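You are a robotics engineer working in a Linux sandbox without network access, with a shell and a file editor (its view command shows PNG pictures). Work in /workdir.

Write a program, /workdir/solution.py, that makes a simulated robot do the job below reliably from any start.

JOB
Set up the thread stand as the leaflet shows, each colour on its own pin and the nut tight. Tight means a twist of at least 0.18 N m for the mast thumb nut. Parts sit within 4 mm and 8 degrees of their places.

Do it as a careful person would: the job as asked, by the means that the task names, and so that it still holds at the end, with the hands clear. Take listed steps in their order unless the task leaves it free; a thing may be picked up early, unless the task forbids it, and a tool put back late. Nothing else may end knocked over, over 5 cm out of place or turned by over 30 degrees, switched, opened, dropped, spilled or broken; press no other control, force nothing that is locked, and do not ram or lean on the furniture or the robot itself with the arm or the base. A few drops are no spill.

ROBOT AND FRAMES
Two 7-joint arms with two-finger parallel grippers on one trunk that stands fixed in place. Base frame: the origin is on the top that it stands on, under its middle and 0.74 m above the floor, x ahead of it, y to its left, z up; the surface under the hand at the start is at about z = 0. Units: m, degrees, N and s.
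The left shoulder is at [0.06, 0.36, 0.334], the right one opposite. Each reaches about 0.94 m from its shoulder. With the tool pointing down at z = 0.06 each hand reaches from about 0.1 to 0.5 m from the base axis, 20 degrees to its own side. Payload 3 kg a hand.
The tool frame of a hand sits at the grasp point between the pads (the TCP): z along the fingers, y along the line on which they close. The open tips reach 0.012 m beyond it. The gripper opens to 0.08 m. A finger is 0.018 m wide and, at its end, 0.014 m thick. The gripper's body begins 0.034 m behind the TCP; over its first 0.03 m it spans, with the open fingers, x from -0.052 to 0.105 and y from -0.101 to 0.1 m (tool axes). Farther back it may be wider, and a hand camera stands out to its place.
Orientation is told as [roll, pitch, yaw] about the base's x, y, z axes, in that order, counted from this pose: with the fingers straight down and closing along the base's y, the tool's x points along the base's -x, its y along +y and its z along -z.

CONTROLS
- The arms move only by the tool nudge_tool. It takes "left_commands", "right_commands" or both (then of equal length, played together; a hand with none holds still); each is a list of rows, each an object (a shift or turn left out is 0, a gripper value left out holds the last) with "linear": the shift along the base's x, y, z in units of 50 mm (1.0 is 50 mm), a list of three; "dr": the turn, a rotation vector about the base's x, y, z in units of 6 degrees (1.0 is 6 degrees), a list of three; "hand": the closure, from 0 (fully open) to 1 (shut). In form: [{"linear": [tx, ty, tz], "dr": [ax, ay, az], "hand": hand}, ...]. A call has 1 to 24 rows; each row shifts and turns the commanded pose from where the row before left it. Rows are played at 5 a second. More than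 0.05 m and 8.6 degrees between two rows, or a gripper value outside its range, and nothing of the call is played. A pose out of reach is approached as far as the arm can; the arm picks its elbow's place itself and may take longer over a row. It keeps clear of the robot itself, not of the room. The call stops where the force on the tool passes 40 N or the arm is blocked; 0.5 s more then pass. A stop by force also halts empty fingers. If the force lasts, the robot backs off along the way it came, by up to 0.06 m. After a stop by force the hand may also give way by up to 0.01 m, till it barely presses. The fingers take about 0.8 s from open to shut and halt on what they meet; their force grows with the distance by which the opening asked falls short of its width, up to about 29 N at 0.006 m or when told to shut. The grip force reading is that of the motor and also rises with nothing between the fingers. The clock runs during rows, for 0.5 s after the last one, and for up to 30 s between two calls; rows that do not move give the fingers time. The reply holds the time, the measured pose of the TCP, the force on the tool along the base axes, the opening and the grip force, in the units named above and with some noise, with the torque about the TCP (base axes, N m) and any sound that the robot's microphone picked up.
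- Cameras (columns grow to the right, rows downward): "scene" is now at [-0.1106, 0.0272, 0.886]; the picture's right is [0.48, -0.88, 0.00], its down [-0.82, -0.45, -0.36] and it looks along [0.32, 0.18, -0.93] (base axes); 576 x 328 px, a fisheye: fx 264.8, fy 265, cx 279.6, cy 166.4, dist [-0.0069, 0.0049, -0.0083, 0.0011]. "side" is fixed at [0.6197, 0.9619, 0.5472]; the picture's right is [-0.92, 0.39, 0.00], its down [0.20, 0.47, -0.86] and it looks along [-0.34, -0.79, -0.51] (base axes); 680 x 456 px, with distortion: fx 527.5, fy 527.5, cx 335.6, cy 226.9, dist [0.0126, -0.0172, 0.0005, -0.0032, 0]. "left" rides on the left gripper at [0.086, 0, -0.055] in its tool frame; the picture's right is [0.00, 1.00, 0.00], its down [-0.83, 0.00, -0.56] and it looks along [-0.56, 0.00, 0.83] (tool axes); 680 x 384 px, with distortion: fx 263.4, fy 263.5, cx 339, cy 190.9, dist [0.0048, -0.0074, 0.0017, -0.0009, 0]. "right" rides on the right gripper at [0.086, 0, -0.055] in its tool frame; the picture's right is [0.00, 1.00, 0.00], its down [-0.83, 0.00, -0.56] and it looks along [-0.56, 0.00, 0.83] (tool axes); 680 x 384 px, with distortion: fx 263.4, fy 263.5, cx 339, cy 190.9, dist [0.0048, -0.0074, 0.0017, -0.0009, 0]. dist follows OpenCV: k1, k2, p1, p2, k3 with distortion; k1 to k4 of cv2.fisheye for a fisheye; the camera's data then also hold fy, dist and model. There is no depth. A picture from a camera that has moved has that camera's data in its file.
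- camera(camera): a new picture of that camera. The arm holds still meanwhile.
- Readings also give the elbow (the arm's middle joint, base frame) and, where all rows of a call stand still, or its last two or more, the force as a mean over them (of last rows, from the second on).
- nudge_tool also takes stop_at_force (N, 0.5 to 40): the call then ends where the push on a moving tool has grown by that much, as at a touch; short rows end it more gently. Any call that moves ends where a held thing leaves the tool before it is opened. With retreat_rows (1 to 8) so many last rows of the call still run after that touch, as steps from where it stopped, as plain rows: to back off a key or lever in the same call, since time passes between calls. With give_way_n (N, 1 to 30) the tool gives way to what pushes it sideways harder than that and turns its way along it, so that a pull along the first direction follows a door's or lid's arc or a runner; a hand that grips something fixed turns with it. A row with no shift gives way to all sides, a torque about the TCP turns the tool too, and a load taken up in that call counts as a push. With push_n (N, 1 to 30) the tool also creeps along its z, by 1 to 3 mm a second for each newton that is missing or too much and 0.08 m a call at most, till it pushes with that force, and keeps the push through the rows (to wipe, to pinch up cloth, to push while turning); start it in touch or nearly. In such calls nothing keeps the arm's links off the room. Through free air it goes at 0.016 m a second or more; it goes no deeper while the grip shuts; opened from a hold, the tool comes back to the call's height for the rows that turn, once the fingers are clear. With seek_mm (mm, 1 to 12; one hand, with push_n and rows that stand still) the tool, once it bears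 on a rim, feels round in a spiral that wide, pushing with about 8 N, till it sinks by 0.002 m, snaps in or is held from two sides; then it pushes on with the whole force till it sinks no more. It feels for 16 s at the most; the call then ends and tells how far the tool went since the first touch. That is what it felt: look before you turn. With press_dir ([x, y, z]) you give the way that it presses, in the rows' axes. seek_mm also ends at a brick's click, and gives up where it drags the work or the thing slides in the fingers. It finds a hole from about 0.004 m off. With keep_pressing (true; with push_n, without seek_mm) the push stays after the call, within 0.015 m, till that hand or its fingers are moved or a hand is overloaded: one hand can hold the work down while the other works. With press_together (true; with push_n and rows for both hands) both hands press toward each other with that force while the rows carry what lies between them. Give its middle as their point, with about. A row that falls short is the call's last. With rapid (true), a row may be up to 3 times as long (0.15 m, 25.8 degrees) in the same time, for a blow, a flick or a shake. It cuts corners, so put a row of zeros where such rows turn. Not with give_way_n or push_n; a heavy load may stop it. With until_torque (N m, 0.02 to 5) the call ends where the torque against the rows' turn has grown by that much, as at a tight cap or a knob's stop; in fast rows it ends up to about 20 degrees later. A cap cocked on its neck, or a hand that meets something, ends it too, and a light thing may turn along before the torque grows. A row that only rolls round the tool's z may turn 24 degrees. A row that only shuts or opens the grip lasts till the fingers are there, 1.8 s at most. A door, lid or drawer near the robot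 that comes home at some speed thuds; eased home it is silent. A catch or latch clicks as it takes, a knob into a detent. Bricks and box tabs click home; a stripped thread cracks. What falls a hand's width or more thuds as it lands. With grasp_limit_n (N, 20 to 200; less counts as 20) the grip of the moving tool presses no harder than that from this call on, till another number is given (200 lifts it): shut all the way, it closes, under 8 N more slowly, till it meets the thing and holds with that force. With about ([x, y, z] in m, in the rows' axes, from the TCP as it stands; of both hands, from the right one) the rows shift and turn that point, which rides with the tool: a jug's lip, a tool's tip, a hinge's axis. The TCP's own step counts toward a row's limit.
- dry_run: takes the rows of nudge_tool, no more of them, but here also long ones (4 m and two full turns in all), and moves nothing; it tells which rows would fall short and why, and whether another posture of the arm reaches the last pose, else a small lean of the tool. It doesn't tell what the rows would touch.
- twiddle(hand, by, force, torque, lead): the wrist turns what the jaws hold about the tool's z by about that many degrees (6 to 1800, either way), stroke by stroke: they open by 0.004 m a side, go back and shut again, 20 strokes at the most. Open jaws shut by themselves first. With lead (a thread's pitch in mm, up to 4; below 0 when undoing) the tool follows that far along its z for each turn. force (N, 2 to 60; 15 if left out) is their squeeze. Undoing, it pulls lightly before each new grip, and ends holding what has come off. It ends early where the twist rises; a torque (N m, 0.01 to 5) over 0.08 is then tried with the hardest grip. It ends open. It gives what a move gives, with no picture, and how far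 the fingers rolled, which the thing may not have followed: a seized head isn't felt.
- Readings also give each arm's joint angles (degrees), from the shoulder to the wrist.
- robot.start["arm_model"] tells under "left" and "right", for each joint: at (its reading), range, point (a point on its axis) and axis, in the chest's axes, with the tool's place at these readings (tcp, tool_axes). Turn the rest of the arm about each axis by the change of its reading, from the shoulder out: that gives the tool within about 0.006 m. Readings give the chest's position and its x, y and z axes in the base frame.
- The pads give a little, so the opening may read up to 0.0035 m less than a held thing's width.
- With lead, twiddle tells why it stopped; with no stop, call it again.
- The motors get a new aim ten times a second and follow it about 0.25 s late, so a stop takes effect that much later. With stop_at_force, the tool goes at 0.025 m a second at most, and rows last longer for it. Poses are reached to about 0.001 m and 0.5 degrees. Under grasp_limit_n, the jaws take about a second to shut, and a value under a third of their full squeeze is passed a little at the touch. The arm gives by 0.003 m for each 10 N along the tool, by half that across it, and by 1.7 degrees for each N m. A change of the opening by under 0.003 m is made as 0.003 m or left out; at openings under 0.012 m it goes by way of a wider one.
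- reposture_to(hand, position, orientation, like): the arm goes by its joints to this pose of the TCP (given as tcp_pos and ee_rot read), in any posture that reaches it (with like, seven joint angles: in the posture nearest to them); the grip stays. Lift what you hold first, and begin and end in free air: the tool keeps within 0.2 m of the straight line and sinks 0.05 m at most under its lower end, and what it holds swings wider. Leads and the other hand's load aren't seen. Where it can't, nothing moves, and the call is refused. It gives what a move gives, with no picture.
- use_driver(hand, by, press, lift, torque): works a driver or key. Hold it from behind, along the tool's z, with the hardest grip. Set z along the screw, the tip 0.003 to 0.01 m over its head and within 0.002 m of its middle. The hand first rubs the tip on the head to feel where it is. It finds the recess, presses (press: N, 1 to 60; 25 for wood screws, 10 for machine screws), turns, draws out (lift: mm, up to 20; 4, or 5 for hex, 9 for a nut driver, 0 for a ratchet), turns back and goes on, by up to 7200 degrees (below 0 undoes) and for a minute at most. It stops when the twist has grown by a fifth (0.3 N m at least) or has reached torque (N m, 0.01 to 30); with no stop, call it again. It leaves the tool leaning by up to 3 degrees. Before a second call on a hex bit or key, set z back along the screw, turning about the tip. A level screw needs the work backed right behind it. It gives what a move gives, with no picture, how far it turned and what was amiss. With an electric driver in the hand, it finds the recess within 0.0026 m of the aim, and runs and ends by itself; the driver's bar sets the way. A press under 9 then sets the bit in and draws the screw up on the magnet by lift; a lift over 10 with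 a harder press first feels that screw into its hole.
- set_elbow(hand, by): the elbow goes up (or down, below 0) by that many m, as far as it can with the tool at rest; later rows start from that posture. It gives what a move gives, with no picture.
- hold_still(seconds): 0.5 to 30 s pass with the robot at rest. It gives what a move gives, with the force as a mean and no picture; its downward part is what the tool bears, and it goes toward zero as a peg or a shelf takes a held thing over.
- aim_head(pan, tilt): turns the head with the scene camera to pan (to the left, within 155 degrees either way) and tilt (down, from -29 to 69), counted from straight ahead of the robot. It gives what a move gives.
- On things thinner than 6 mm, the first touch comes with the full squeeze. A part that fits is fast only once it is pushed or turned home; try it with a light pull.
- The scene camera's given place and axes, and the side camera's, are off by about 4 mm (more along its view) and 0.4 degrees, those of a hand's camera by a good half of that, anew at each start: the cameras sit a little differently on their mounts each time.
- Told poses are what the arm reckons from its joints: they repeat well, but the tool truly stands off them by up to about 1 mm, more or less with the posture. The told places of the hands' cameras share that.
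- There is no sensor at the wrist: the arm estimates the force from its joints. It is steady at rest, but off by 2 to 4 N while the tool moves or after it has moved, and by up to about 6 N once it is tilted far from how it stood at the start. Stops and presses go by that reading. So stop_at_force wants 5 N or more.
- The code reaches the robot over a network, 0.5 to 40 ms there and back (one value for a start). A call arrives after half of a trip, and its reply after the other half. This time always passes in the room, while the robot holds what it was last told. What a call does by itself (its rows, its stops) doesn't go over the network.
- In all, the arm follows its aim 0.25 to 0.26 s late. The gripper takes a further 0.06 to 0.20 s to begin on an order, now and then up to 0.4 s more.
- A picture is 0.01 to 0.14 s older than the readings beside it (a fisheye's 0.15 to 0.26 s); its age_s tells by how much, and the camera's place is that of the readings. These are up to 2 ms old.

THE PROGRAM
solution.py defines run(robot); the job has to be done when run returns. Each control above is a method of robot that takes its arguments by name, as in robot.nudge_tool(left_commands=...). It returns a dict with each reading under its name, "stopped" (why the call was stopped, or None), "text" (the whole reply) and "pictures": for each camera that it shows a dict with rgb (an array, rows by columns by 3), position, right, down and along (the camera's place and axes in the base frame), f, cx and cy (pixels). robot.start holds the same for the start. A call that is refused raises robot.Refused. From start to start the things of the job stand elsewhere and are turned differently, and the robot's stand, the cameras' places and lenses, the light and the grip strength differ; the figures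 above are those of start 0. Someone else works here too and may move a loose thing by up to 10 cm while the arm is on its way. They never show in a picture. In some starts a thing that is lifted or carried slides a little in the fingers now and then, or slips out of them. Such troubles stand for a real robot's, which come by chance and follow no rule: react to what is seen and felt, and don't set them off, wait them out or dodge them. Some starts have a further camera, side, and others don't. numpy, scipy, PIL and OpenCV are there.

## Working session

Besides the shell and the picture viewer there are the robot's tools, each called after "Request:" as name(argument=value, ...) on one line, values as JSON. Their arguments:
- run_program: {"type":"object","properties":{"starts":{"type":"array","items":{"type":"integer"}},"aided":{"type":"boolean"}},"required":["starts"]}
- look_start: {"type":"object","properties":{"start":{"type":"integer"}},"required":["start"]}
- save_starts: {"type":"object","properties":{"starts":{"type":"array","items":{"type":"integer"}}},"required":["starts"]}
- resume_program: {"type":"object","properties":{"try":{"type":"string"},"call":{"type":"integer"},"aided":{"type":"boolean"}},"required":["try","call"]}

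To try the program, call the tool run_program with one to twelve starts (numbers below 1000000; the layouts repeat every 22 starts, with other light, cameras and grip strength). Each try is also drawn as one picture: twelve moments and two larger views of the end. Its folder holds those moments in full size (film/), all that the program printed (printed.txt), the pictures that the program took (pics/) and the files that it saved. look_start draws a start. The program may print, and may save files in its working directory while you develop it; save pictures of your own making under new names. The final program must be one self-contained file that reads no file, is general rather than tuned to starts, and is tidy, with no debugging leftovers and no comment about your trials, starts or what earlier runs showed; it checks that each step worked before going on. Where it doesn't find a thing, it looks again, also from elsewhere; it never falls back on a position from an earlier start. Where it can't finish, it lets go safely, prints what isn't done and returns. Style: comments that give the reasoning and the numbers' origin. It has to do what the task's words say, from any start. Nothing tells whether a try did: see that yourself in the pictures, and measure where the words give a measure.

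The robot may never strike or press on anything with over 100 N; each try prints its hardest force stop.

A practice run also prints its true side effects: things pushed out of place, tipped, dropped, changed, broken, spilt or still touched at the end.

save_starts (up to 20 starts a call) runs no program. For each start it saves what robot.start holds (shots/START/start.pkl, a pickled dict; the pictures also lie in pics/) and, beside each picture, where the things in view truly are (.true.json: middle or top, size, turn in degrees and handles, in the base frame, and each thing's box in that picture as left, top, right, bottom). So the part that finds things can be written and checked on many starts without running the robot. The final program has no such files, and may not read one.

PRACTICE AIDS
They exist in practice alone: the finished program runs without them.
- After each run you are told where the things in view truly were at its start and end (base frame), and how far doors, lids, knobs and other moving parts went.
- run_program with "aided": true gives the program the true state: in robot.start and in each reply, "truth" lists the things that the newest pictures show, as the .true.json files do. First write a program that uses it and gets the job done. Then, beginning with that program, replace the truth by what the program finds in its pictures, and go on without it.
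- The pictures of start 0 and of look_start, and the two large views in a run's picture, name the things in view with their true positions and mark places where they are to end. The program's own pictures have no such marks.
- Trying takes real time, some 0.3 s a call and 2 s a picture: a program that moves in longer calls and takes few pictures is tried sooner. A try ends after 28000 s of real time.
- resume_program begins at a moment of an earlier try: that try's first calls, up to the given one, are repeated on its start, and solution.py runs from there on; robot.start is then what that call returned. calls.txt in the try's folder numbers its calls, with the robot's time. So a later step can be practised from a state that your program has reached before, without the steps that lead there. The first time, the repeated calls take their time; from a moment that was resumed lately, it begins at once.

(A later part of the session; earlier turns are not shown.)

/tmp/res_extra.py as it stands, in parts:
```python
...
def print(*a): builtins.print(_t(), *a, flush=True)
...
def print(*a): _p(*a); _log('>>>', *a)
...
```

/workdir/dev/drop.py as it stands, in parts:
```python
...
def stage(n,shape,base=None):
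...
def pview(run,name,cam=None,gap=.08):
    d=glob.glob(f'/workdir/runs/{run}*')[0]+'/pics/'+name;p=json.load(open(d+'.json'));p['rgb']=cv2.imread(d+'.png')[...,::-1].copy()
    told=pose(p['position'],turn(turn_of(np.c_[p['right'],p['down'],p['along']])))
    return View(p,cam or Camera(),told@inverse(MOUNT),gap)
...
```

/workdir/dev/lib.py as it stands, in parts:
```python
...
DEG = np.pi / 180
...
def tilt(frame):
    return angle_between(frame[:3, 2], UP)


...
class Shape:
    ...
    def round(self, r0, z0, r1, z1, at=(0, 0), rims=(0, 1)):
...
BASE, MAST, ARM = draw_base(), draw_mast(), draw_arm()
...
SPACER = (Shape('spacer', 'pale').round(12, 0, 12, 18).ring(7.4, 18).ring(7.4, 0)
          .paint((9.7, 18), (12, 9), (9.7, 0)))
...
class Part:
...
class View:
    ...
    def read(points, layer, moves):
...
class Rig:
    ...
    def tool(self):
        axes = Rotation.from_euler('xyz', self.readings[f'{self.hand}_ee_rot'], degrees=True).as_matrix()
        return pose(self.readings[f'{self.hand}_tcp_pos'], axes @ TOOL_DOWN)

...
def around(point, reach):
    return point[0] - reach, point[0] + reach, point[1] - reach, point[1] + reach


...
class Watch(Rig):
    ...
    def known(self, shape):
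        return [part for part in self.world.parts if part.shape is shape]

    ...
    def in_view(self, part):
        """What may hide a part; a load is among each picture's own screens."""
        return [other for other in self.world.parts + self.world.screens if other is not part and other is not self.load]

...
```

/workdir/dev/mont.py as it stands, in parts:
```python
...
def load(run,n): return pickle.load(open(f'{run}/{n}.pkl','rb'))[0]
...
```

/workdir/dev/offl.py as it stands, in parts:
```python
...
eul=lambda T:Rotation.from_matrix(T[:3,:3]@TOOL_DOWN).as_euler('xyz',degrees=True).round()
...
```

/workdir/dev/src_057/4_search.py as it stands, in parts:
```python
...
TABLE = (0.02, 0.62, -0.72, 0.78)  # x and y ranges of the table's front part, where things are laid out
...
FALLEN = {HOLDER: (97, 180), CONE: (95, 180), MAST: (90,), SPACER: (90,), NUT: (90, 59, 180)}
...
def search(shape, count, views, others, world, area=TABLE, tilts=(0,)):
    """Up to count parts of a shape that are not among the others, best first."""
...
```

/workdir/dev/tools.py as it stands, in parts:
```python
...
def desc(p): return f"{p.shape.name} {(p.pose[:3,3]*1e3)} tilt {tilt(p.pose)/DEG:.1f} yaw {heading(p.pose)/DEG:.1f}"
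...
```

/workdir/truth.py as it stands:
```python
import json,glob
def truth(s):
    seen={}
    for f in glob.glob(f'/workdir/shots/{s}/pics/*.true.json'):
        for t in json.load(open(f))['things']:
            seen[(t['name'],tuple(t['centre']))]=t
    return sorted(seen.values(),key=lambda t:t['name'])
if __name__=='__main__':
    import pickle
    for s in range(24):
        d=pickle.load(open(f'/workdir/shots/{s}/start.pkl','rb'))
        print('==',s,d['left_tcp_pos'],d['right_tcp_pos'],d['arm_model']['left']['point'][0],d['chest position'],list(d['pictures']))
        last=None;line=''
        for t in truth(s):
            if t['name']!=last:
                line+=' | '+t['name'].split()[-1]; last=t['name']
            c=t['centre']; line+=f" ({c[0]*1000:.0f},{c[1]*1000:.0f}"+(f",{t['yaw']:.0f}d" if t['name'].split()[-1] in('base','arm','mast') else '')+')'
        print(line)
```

View /workdir/runs/057_start267/film.png

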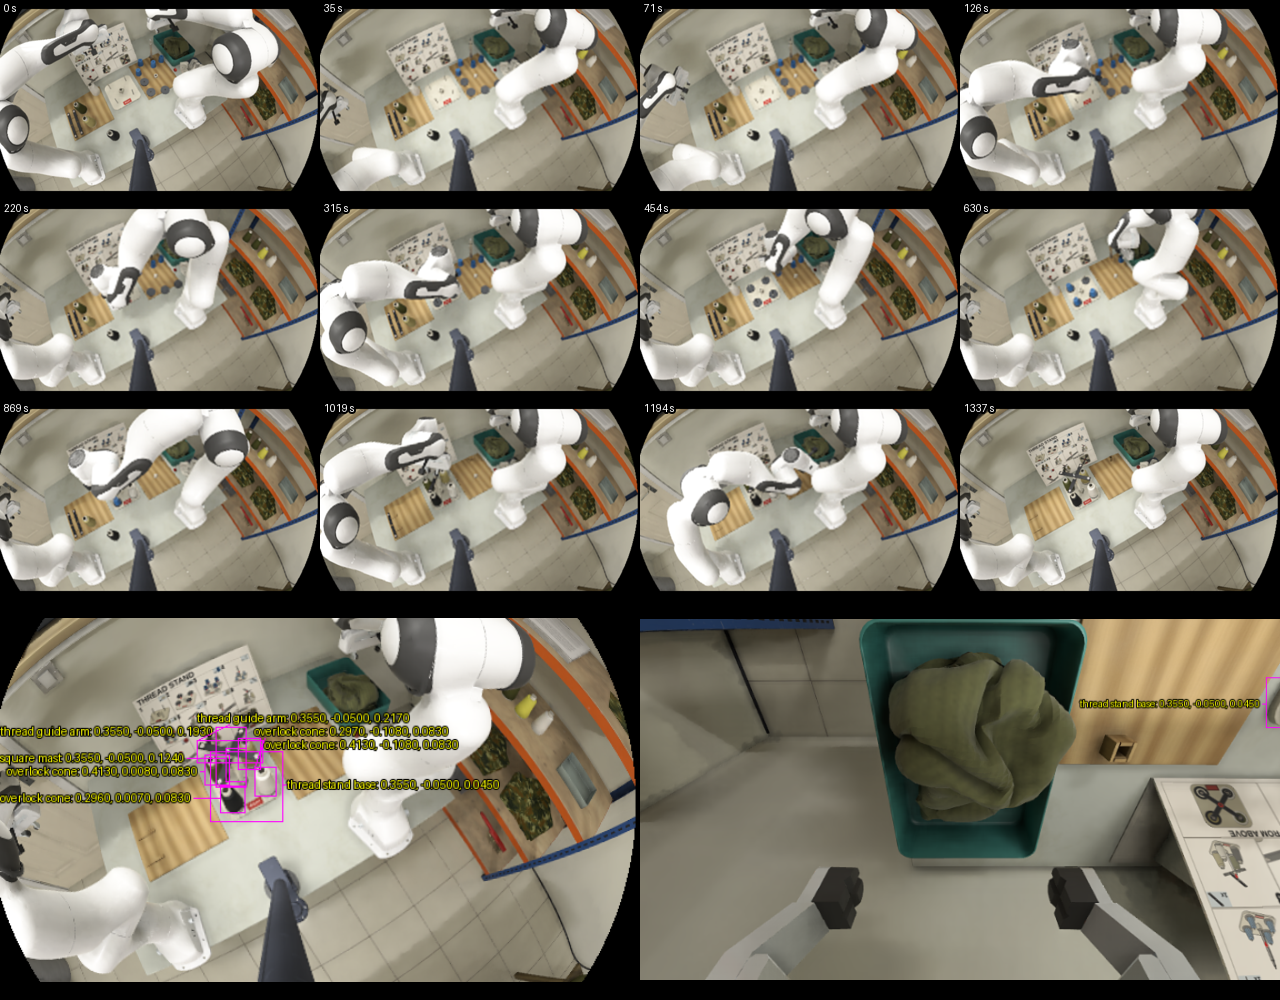

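View /workdir/runs/057_start256/film.png

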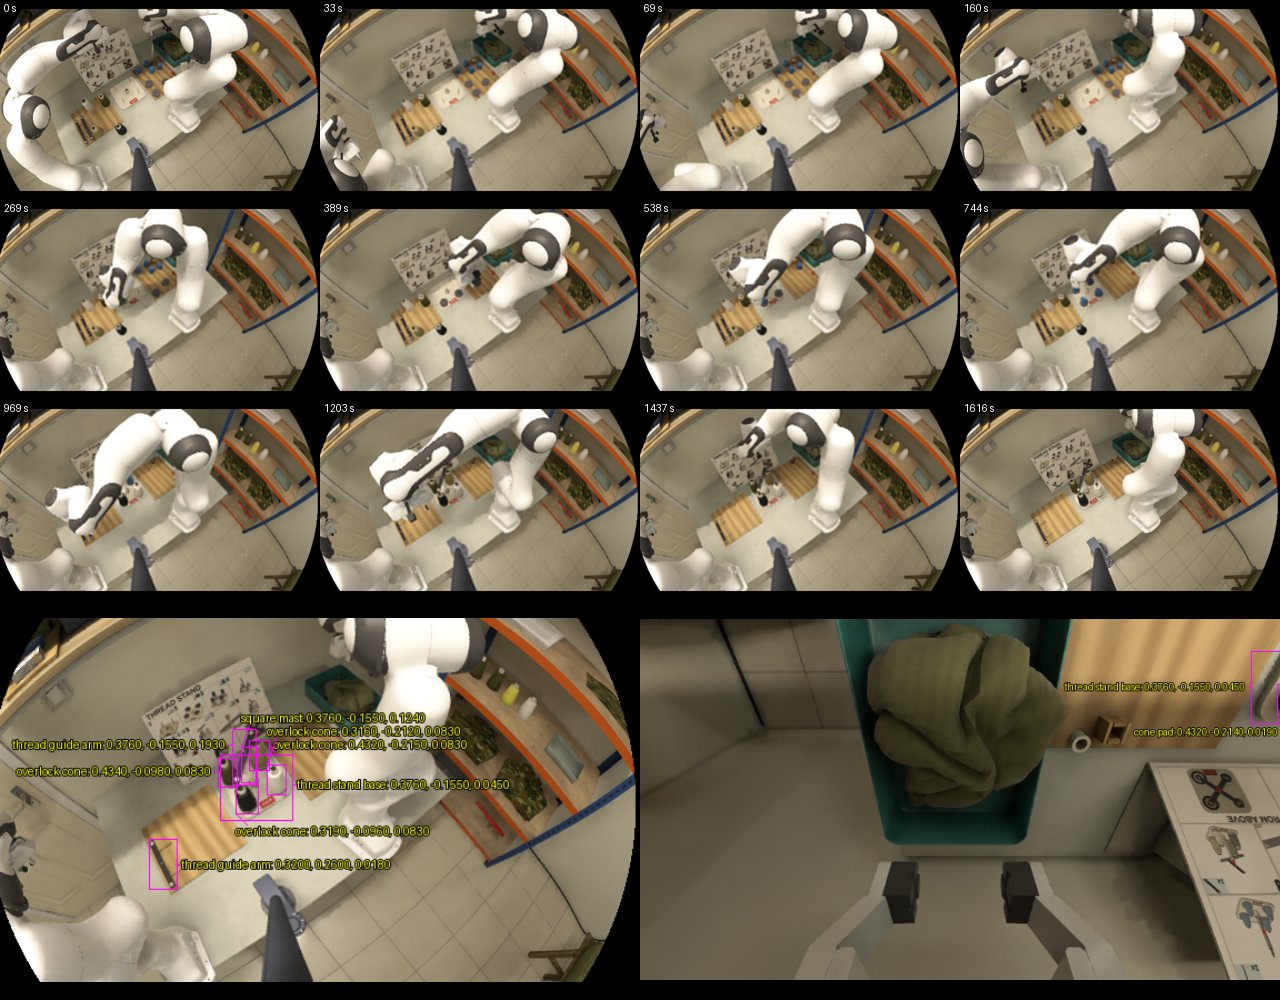

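```bash
cd /workdir/dev; export OMP_NUM_THREADS=1 PYTHONPATH=$PYTHONPATH:.; cat drop.py | head -70; python3 - <<'EOF'
from drop import *
for R,n in (('057_start267',0),('057_start256',0)):
    fs=[f.split('/')[-1][:-5] for f in sorted(glob.glob(f'/workdir/runs/{R}/pics/*t.json'),key=lambda p:int(p.split('/')[-1].split('_')[0]))]
    print(R,len(fs))
    print(' | '.join(f"{f} {(pview(R,f).tool[:3,3]*1e3).round().astype(int).tolist()}" for f in (fs[-46:-28] if '267' in R else fs[-84:-40])))
EOF
```

```text
"""Offline states for recovery planning: stage(layout, shape) = job just before the last part of that shape goes on."""
from offl import *
import json
from truth import truth
def stage(n,shape,base=None):
    st=pickle.load(open(f'/workdir/shots/{n%22}/start.pkl','rb'))
    j=Job.__new__(Job);j.world=World(st);j.steps=leaflet();j.seats=[a for b in j.steps for a in b];j.tried=Counter();j.load=None;j.hand='left'
    j.cameras={h:Camera() for h in HANDS}
    j.world.parts=[Part(SH[a],p) for a,p in pickle.load(open(f'/tmp/lay{n%22}.pkl','rb')) if a!='mast']
    m=[t for t in truth(n%22) if 'mast' in t['name']][0];mast=Part(MAST,pose([*m['centre'][:2],.009],about_z(m['yaw']*DEG+np.pi/2)))
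    j.world.parts.append(mast);j.world.furnish(mast)
    for p in j.world.parts:
        p.score=1
        if tilt(p.pose)<14*DEG: p.pose=levelled(p.pose)
    j.parked={}
    for h in HANDS:
        side=1 if h=='left' else -1;arm=j.world.arms[h]
        q,_=arm.postures_for(pose([.46,side*.64,.28],TOOL_DOWN)[None]);j.parked[h]=q[np.argmin(arm.strain(q))]
    j.posture=lambda hand:j.parked[hand]
    last=[s for s in j.seats if s.shape is shape][0 if shape is ARM else -1]
    for s in j.seats[:j.seats.index(last)]:
        s.part=j.loose(s.shape)[0];s.part.pose=j.place_of(s)
    return j,j.loose(shape)[0],last
def lay(part,x,y,level,tl,yaw):
    axes=about_z(yaw*DEG)@about_y(tl*DEG)
    part.pose=pose([*(np.array([x,y])-(axes@UP)[:2]*part.shape.height/2),level+SAG-(part.shape.bulk@axes[2]).min()],axes)
def pview(run,name,cam=None,gap=.08):
    d=glob.glob(f'/workdir/runs/{run}*')[0]+'/pics/'+name;p=json.load(open(d+'.json'));p['rgb']=cv2.imread(d+'.png')[...,::-1].copy()
    told=pose(p['position'],turn(turn_of(np.c_[p['right'],p['down'],p['along']])))
    return View(p,cam or Camera(),told@inverse(MOUNT),gap)
def fallen(seed):
    """A random rest pose after a slip: half of them rolled up against something."""
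    g=np.random.default_rng(seed);shape=[HOLDER,CONE,NUT,SPACER,CONE,HOLDER,PAD,ARM,MAST,NUT][seed%10];n=int(g.integers(22))
    j,p,seat=stage(n,shape);w=j.world;base=j.known(BASE)[0];rest=w.rest.pose[:2,3]
    solids=np.r_[w.obstacles(p),w.body];plate=base.solids()[:1]
    def level(x,y):
        pt=np.array([[x,y,.004]])
        return .014 if inside(pt,plate)[0] else .008 if inside(pt,w.floors[1:])[0] or (y>rest[1]+.43 and -.275<x-rest[0]<.01) else 0
    def free(): return room_left(carry(p.pose[None],p.shape.bulk),solids)[0]>0 and room_left(carry(p.pose[None],p.shape.bulk),w.floors)[0]>-.001
    for _ in range(500):
        a=p0=p.middle[:2] if _==0 else p0
        x,y=a+g.random()*(base.pose[:2,3]-a)+g.normal(0,.05,2)
        tl={PAD:0,ARM:0,NUT:g.choice([90,90,180,0]),SPACER:g.choice([90,90,0]),MAST:90}.get(shape,FALLEN.get(shape,[0])[0]);yaw=g.uniform(0,360)
        lay(p,x,y,level(x,y),tl,yaw)
        if not free(): continue
        if tl and tl<170 and shape is not MAST:
            d=np.array([-np.sin(yaw*DEG),np.cos(yaw*DEG)])*g.choice([-1,1])*.002
            for _ in range(int(g.exponential(.12)/.002)):
                keep=p.pose;lv=level(x+d[0],y+d[1])
                if lv>level(x,y): break
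                lay(p,x+d[0],y+d[1],lv,tl,yaw)
                if room_left(carry(p.pose[None],p.shape.bulk),solids)[0]<=0: p.pose=keep;break
                x,y=x+d[0],y+d[1]
        if x>0.05 and y>rest[1]-.28: return j,p,seat,n
    return fallen(seed+10000)
def where(j,p): 
    b=j.known(BASE)[0];return f"{p.shape.name} mid {(p.middle*1e3).round()} tilt {tilt(p.pose)/DEG:.0f} axis {np.degrees(np.arctan2(*p.pose[1::-1,0 if p.shape is ARM else 2])):.0f} | rel rest {((p.middle-j.world.rest.pose[:3,3])[:2]*1e3).round()} rel base {((p.middle-b.pose[:3,3])[:2]*1e3).round()}"
def on_plate(seed,shape,tl,seated=None):
    """A random rest pose on the base plate, with so many parts of its step already seated."""
    g=np.random.default_rng(seed);n=int(g.integers(22));j,p,seat=stage(n,shape);w=j.world;base=j.known(BASE)[0]
    step=next(st for st in j.steps if seat in st);k=int(g.integers(len(step))) if seated is None else seated
    homes=[q for a,q in pickle.load(open(f'/tmp/lay{n}.pkl','rb')) if a==shape.name]
    for s,home in list(zip(step,homes))[k:-1]: s.part.pose=levelled(home);s.part=None
    solids=w.obstacles(p)
    for _ in range(3000):
        x,y=carry(base.pose,np.r_[g.uniform(-.097,.097,2),0][None])[0,:2]
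        lay(p,x,y,.014,tl,g.uniform(0,360))
        dense=np.concatenate([p.shape.bulk*[f,f,1] for f in (1,.8,.6,.4,.2)])
        dense=np.concatenate([dense@about_z(a*DEG).T for a in (0,7.5,15,22.5)])
        if room_left(carry(p.pose[None],dense),solids)[0]>0: return j,p,step[k],n
057_start267 150
588_right [328, -79, 274] | 590_right [383, -22, 275] | 595_right [354, -50, 262] | 601_right [355, -51, 258] | 609_left [323, 360, 163] | 612_left [322, 360, 46] | 620_left [328, -21, 271] | 622_left [385, -78, 271] | 627_left [358, -49, 258] | 633_left [357, -48, 258] | 641_left [286, -356, 164] | 645_left [311, -423, 50] | 653_left [288, -356, 164] | 661_right [355, -437, 236] | 663_right [385, -317, 256] | 665_right [386, -557, 256] | 667_right [371, -484, 236] | 669_right [401, -363, 256]
057_start256 148
333_right [413, -457, 83] | 343_right [408, -108, 184] | 347_right [437, -97, 140] | 354_right [436, -98, 114] | 357_right [405, -154, 194] | 360_right [405, -42, 194] | 365_right [488, -391, 161] | 368_right [487, -391, 82] | 378_right [407, -202, 185] | 382_right [435, -212, 139] | 388_right [434, -214, 115] | 395_right [486, -443, 262] | 397_right [486, -444, 252] | 406_right [357, -134, 339] | 411_right [376, -156, 252] | 418_right [374, -157, 258] | 423_right [393, 10, 160] | 425_right [392, 9, 149] | 434_right [432, -68, 239] | 438_right [436, -98, 193] | 441_right [438, -101, 194] | 444_right [436, -98, 194] | 451_right [436, -99, 167] | 463_left [435, 123, 161] | 465_left [435, 123, 152] | 474_left [321, -241, 242] | 478_left [317, -211, 196] | 486_left [317, -210, 167] | 492_left [167, 18, 161] | 494_left [168, 18, 145] | 503_left [346, -79, 241] | 508_left [318, -95, 195] | 515_left [318, -96, 168] | 526_right [240, 145, 160] | 528_right [240, 145, 151] | 538_right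 [405, -226, 239] | 542_right [432, -212, 194] | 545_right [435, -215, 194] | 551_right [433, -215, 166] | 560_left [320, 213, 162] | 563_left [320, 213, 45] | 574_left [406, -126, 270] | 576_left [348, -182, 271] | 580_left [375, -153, 257]
```

```bash
cd /workdir/dev; export OMP_NUM_THREADS=1 PYTHONPATH=$PYTHONPATH:.; grep -n "def save" -A8 offl.py; sed -n '618,650p' ../runs/057_start267/calls.txt | awk '{printf "%s:%s:%s ", $1,$2,$4} END {print ""}'; python3 - <<'EOF'
from drop import *
for R in ('057_start267','057_start256'):
    fs=[f.split('/')[-1][:-5] for f in sorted(glob.glob(f'/workdir/runs/{R}/pics/*t.json'),key=lambda p:int(p.split('/')[-1].split('_')[0]))]
    print(' | '.join(f"{f} {(pview(R,f).tool[:3,3]*1e3).round().astype(int).tolist()} {eul(pview(R,f).tool).astype(int).tolist()}" for f in (fs[-36:-30] if '267' in R else fs[-40:])))
R='057_start267'
ims=[cv2.imread(f'/workdir/runs/{R}/pics/{n}.png') for n in ('641_left','645_left','653_left','661_right','663_right','665_right')]
cv2.imwrite('/tmp/v267.png',np.vstack([np.hstack(ims[i:i+2]) for i in (0,2,4)]))
R='057_start256'
ims=[cv2.imread(f'/workdir/runs/{R}/pics/{n}.png') for n in fs[-39:-36]+fs[-3:]]
cv2.imwrite('/tmp/v256.png',np.vstack([np.hstack(ims[i:i+2]) for i in (0,2,4)]))
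R='056_start256'
fs=[f.split('/')[-1][:-5] for f in sorted(glob.glob(f'/workdir/runs/{R}/pics/*t.json'),key=lambda p:int(p.split('/')[-1].split('_')[0]))]
print(open(f'/workdir/runs/{R}/printed.txt').read())
EOF
```

```text
618:1221.5:camera 619:1227.8:reposture_to 620:1229.0:reposture_to 621:1229.1:camera 622:1231.0:reposture_to 623:1231.0:camera 624:1233.1:reposture_to 625:1234.4:reposture_to 626:1234.4:camera 627:1238.8:reposture_to 628:1240.1:reposture_to 629:1240.1:camera 630:1242.1:reposture_to 631:1242.1:camera 632:1244.2:reposture_to 633:1245.5:reposture_to 634:1245.5:camera 635:1251.3:reposture_to 636:1252.7:reposture_to 637:1252.7:camera 638:1254.0:reposture_to 639:1254.1:camera 640:1255.4:reposture_to 641:1256.7:reposture_to 642:1256.7:camera 643:1262.5:reposture_to 644:1263.8:reposture_to 645:1263.8:camera 646:1265.8:reposture_to 647:1265.8:camera 648:1267.9:reposture_to 649:1269.2:reposture_to 650:1269.2:camera 
641_left [286, -356, 164] [0, 32, 110] | 645_left [311, -423, 50] [0, 33, 111] | 653_left [288, -356, 164] [0, 32, 110] | 661_right [355, -437, 236] [0, 34, 0] | 663_right [385, -317, 256] [0, 33, 0] | 665_right [386, -557, 256] [0, 34, 0]
586_left [376, -154, 259] [0, 10, -45] | 597_right [411, -158, 236] [0, 34, 0] | 600_right [355, -238, 194] [0, 0, 80] | 605_right [315, -64, 235] [0, 0, -60] | 608_right [351, -190, 324] [0, 0, 60] | 611_right [351, -126, 324] [0, 0, -60] | 614_right [341, -165, 286] [0, 34, 0] | 617_right [371, -44, 256] [0, 34, 0] | 620_right [237, -113, 193] [0, 0, -40] | 623_right [282, -197, 324] [0, 0, 60] | 626_right [281, -134, 324] [0, 0, -60] | 631_right [394, -64, 236] [0, 34, 0] | 637_right [277, -92, 193] [0, 0, 20] | 640_right [290, -12, 193] [0, 0, -40] | 644_right [335, -96, 325] [0, 0, 60] | 647_right [335, -33,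 325] [0, 0, -60] | 652_right [494, -162, 235] [0, 34, 0] | 659_right [439, -243, 193] [0, 0, 80] | 663_right [398, -68, 235] [0, 0, -60] | 667_right [542, -36, 236] [0, 34, 0] | 672_right [460, -107, 194] [0, 0, 60] | 675_right [460, 35, 193] [0, 0, -60] | 680_right [540, -25, 162] [0, -10, 0] | 683_right [541, -28, 63] [0, -9, 0] | 688_right [541, -31, 236] [0, 34, 0] | 692_right [461, -100, 193] [0, 0, 60] | 695_right [460, 39, 193] [0, 0, -60] | 699_right [539, -25, 161] [0, -10, 1] | 711_left [539, -30, 163] [0, -20, 0] | 722_right [542, -31, 236] [0, 34, 0] | 726_right [460, -100, 193] [0, 0, 60] | 730_right [461, 39, 193] [0, 0, -60] | 735_right [540, -26, 161] [0, -10, 0] | 738_right [539, -37, 162] [0, -10, 0] | 741_right [539, -37, 68] [0, -10, 0] | 746_right [542, -38, 235] [0, 34, 0] | 750_right [460, -108, 193] [0, 0, 60] | 753_right [461, 33, 193] [0, 0, -60] | 759_right [539, -28, 161] [0, -10, 0] | 762_right [540, -30, 68] [0, -10, 0]
Once more: the lower guide arm is not home.
Once more: a guide arm is not where it was.
Once more: a guide arm is not where it was.
Stopping: a guide arm was not found.
Not done: upper guide arm, nut, tightening the nut.
```

View /tmp/v267.png

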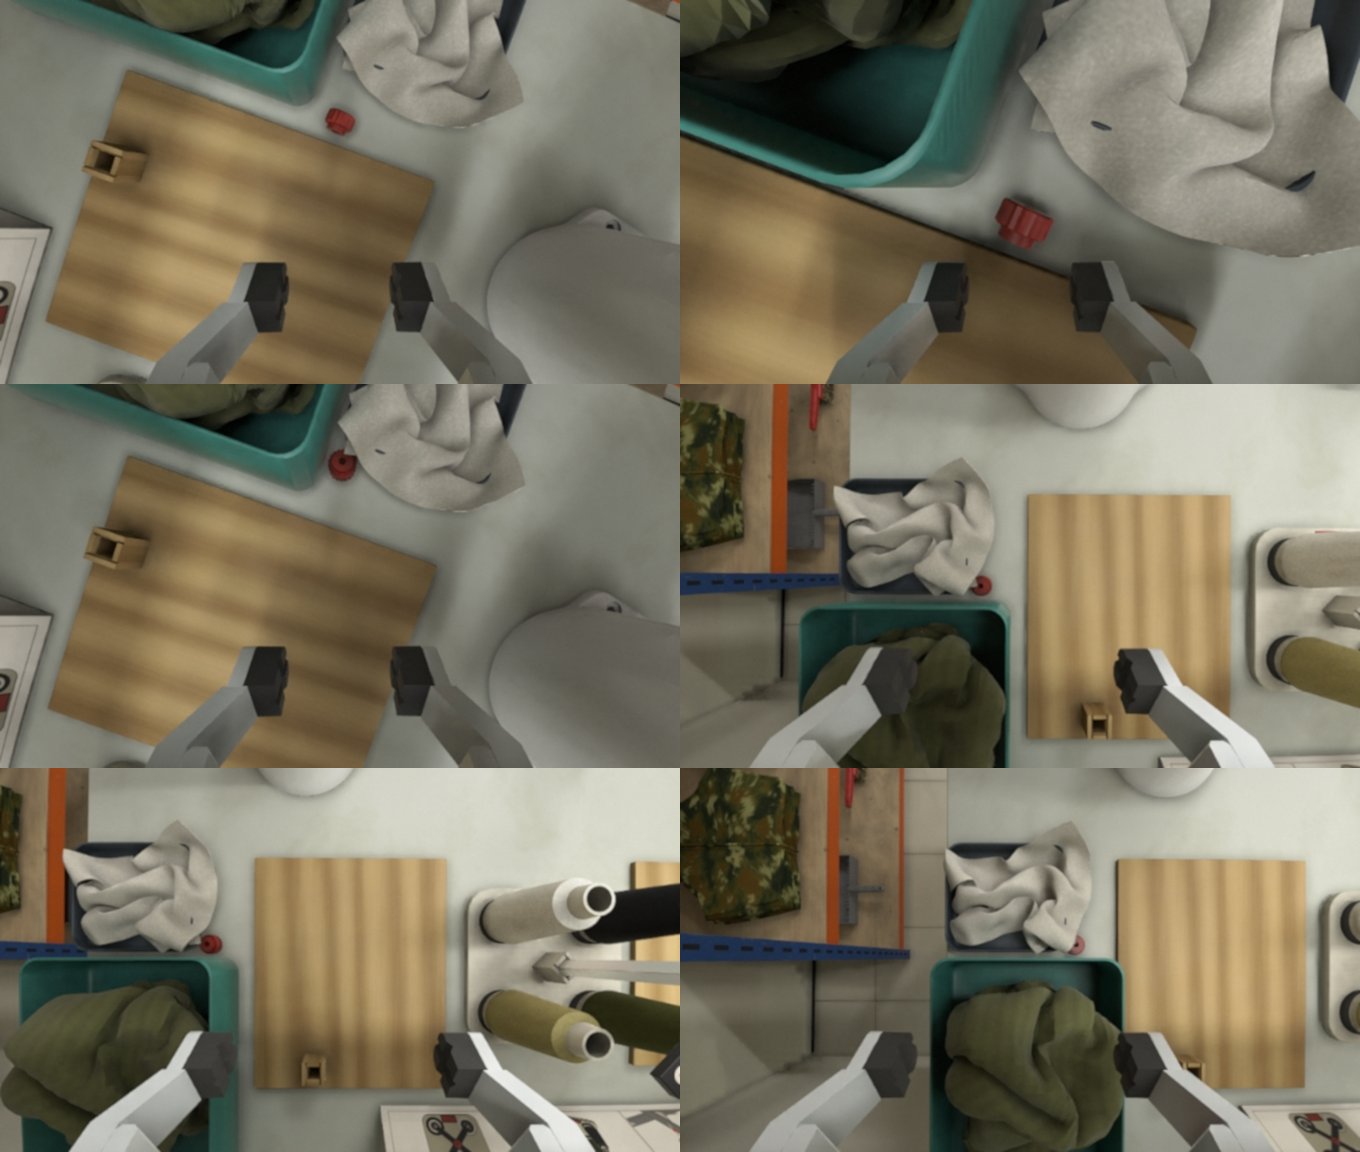

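View /tmp/v256.png

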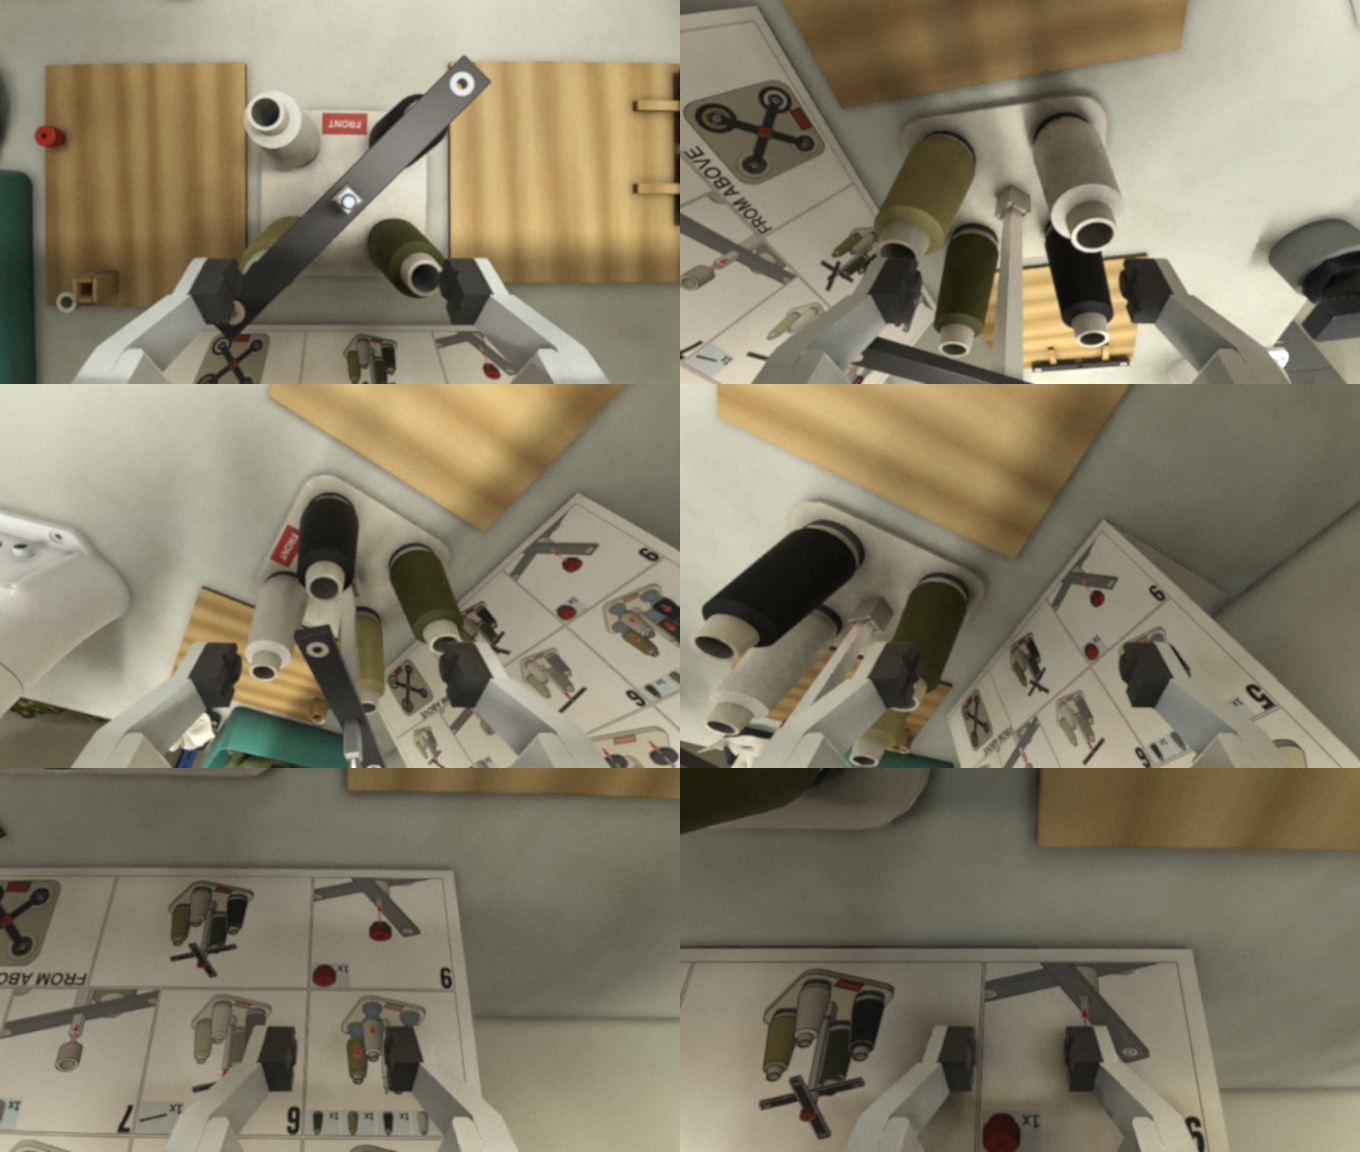

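```bash
cd /workdir/dev; export OMP_NUM_THREADS=1 PYTHONPATH=$PYTHONPATH:.; sed -n '100,156p' src/4_search.py; grep -n "^FOUND\|SURE =" src/*.py; cat > /tmp/b256.py <<'EOF'
from drop import *
R='057_start256'
fs=[f.split('/')[-1][:-5] for f in sorted(glob.glob(f'/workdir/runs/{R}/pics/*t.json'),key=lambda p:int(p.split('/')[-1].split('_')[0]))]
fs=[f for f in fs if not f.startswith('000')]
print([(f,(pview(R,f).tool[:3,3]*1e3).round().astype(int).tolist()) for f in fs[:50:3]])
j,p,seat=stage(256,SPACER);w=j.world;print('true',desc(p))
vs=[pview(R,f) for f in ('597_right','600_right','605_right')]
print('local',[(desc(q),round(q.score,2)) for q in search(SPACER,3,vs,j.in_view(p),w,around(j.known(BASE)[0].middle,.2))])
print('586',[(desc(q),round(q.score,2)) for q in search(SPACER,3,[pview(R,'586_left',gap=.031)],j.in_view(p),w)])
parts=[Part(SH[a],q) for a,q in pickle.load(open(f'/tmp/lay{256%22}.pkl','rb')) if a!='spacer']
w.parts=parts
vs=[pview(R,f) for f in fs[:18]]
for t in ((0,),FALLEN[SPACER]):
    print('survey',[(desc(q),round(q.score,2)) for q in search(SPACER,3,vs,parts+w.screens,w,TABLE,t)])
EOF
timeout 100 python3 /tmp/b256.py
```

```text
def settle(part, views, others, world):
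    """Fit a part that rests somewhere. A picture tells little about its distance, and a flat part's
    rims are easily mixed up into a false tilt; so it is preferred as standing level on a floor."""
    trials, eye = [(part.pose, RESTING, 0)], views[0].pose[:3, 3]
    levels = [level for level in world.levels(part.middle) if abs(level - lowest(part)) < 0.012]
    if part.shape is BASE:
        trials = [(part.pose, LEVEL, 0)]
    elif part.shape is MAST and part.pose[0, 0] + part.pose[2, 2] > 1.95:  # its rest holds it square to the table
        trials = [(pose([part.pose[0, 3] + ahead, part.pose[1, 3], BOARD_TOP + SAG]), SQUARE, 0) for ahead in (0, 3 * MM, -3 * MM)]
    elif abs(part.pose[2, 2]) > np.cos(25 * DEG):
        favour = max(0.08, 2.4 * MM / part.shape.radius)  # the smaller it is, the less its tilt shows
        ends = [levelled(part.pose)]
        if part.shape is NUT:  # from straight above, it looks much the same on its head
            ends.append(ends[0] @ pose(UP * NUT.height, about_y(np.pi)))
        trials += [(on_level(Part(part.shape, end), level, eye), STANDING,
                    favour - 0.04 * (end is not ends[0]) - abs(level - lowest(part)) / 0.2) for end in ends for level in levels]
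    else:
        trials += [(on_level(part, level, eye), RESTING, 0) for level in levels if abs(level - lowest(part)) > 3 * MM]
    return best_fit(part, views, others, trials, (6, 4, 3, 2), slack=1.5 if part.shape is BASE else 1)


def search(shape, count, views, others, world, area=TABLE, tilts=(0,)):
    """Up to count parts of a shape that are not among the others, best first."""
    ways, found, tried = resting_poses(shape, tilts), [], {view.camera: [] for view in views}
    taken = np.r_[world.fixtures, solids_of(others)]
    least = FOUND if world.rest else 0.8 * FOUND  # base and mast are sought before the cameras are well calibrated
    for view in views:
        budget = 2 * count + 2 + 2 * len(tilts)
        own = [view] + [other for other in views if other.camera is view.camera and other is not view]  # the arms differ by 2 mm
        for score, frame in candidates(shape, ways, view, area, world):
            part = Part(shape, frame)
            if budget == 0 or score < 0.08:
                break
            if (overlap(part, np.r_[taken, solids_of([known for known in found if known.score > SURE])])
                    or any(distance(frame, old) < 5 * MM and abs(frame - old).max() < 0.05 for old in tried[view.camera])):
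                continue
            budget -= 1
            tried[view.camera].append(frame)
            fit(part, [view], others, LEVEL, reaches=(6, 4, 3) if shape is BASE else (3,))
            score, shown = settle(part, own, others, world)
            rests = any(-7 * MM < lowest(part) - level < 0.02 for level in world.levels(part.middle, 0.05))
            if (score > least and shown > min(1.15, 0.5 * len(own)) and rests and not overlap(part, taken)
                    and angle_between(part.pose[:3, 2], frame[:3, 2]) < 25 * DEG):
                found.append(part)
        found = distinct(found)
        if sum(part.score > SURE for part in found) >= count:
            break
    return found[:count]


def distinct(parts):
    """The parts, best first, without those that stand where a better one does."""
    kept = []
    for part in sorted(parts, key=lambda part: -part.score):
        if not any(np.linalg.norm(part.middle - known.middle) < 0.018 or overlap(part, known.solids()) for known in kept):
            kept.append(part)
    return kept
src/4_search.py:12:FOUND, SURE = 0.52, 0.65  # a part's support is 0.6 to 0.95; clutter reaches 0.3, rarely 0.5
[('011_left', [358, 81, 285]), ('021_left', [288, 521, 298]), ('030_left', [209, 81, 271]), ('043_right', [357, -420, 284]), ('051_right', [289, -21, 297]), ('059_right', [211, -420, 270]), ('068_right', [315, -266, 302]), ('085_left', [315, -44, 304]), ('099_right', [350, -200, 195]), ('117_left', [351, -107, 196]), ('135_right', [342, -313, 51]), ('155_right', [328, -124, 163]), ('173_right', [285, -416, 162]), ('192_right', [319, -212, 121]), ('210_right', [255, -312, 44]), ('231_right', [436, -98, 115]), ('255_right', [405, -208, 165])]
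true spacer [ 503.5 -478.2    6.1] tilt 0.0 yaw 0.0
local []
586 []
survey [('spacer [ 497.4 -477.4    9. ] tilt 0.0 yaw -0.0', np.float64(0.61))]
survey [('spacer [257.  234.2  20.8] tilt 90.2 yaw 178.6', np.float64(0.95)), ('spacer [259.4 -92.6  27. ] tilt 88.4 yaw -0.8', np.float64(0.88)), ('spacer [ 257.7 -192.8   27.1] tilt 88.9 yaw -0.7', np.float64(0.88))]
```

```bash
cd /workdir/dev; export OMP_NUM_THREADS=1 PYTHONPATH=$PYTHONPATH:.; grep -n "def " src/3_vision.py; timeout 100 python3 - <<'EOF'
from drop import *
R='057_start267'
fs=[f.split('/')[-1][:-5] for f in sorted(glob.glob(f'/workdir/runs/{R}/pics/*t.json'),key=lambda p:int(p.split('/')[-1].split('_')[0]))]
print([(a,(q[:3,3]*1e3).round(),round(tilt(q)/DEG)) for a,q in pickle.load(open(f'/tmp/lay{267%22}.pkl','rb')) if a in('nut','spacer')])
tiles=[]
for f in fs:
    p=json.load(open(f'/workdir/runs/{R}/pics/{f}.json'));d=np.array([.31,-.425,.01])-p['position']
    z=d@p['along'];u=p['cx']+p['f']*(d@p['right'])/z;v=p['cy']+p['f']*(d@p['down'])/z
    if z>0 and 40<u<640 and 40<v<344 and int(f.split('_')[0])<642:
        im=cv2.imread(f'/workdir/runs/{R}/pics/{f}.png');r=max(25,int(p['f']*.07/z))
        t=cv2.resize(cv2.getRectSubPix(im,(2*r,2*r),(u,v)),(180,180));cv2.putText(t,f,(2,12),0,.45,(0,255,255));tiles.append(t)
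tiles=tiles[:28];tiles+=[tiles[0]*0]*(-len(tiles)%7)
cv2.imwrite('/tmp/v267.png',np.vstack([np.hstack(tiles[i:i+7]) for i in range(0,len(tiles),7)]))
EOF
```

```text
9:    def __init__(self):
17:    def __init__(self, picture, camera, tool, gap):
44:    def pose(self):
47:    def clear_step(self, colours):
51:    def pixels(self, local):
54:    def inside(self, pixels):
57:    def sees(self, points, solids):
64:    def colours(self, points):
68:    def outline(self, part):
79:    def find_edges(self, pixels, normals, reach):
99:    def search_layers(self):
121:def likeness(rgb, colour, light):
133:def slide(view, part, reach, step):
140:    def read(points, layer, moves):
164:def matches(part, view, reach, solids):
175:def in_the_way(part, view, others):
179:    def cone_of(thing):
189:def fit(part, views, others, spread, reaches=(4, 3, 2, 2), prior=None, camera=None):
230:def colour_weights(part, points, view, others):
238:def support(part, views, others, slack=0.8):
[('nut', array([ 318., -434.,   13.]), 90), ('spacer', array([ 341., -297.,    9.]), 6)]
```

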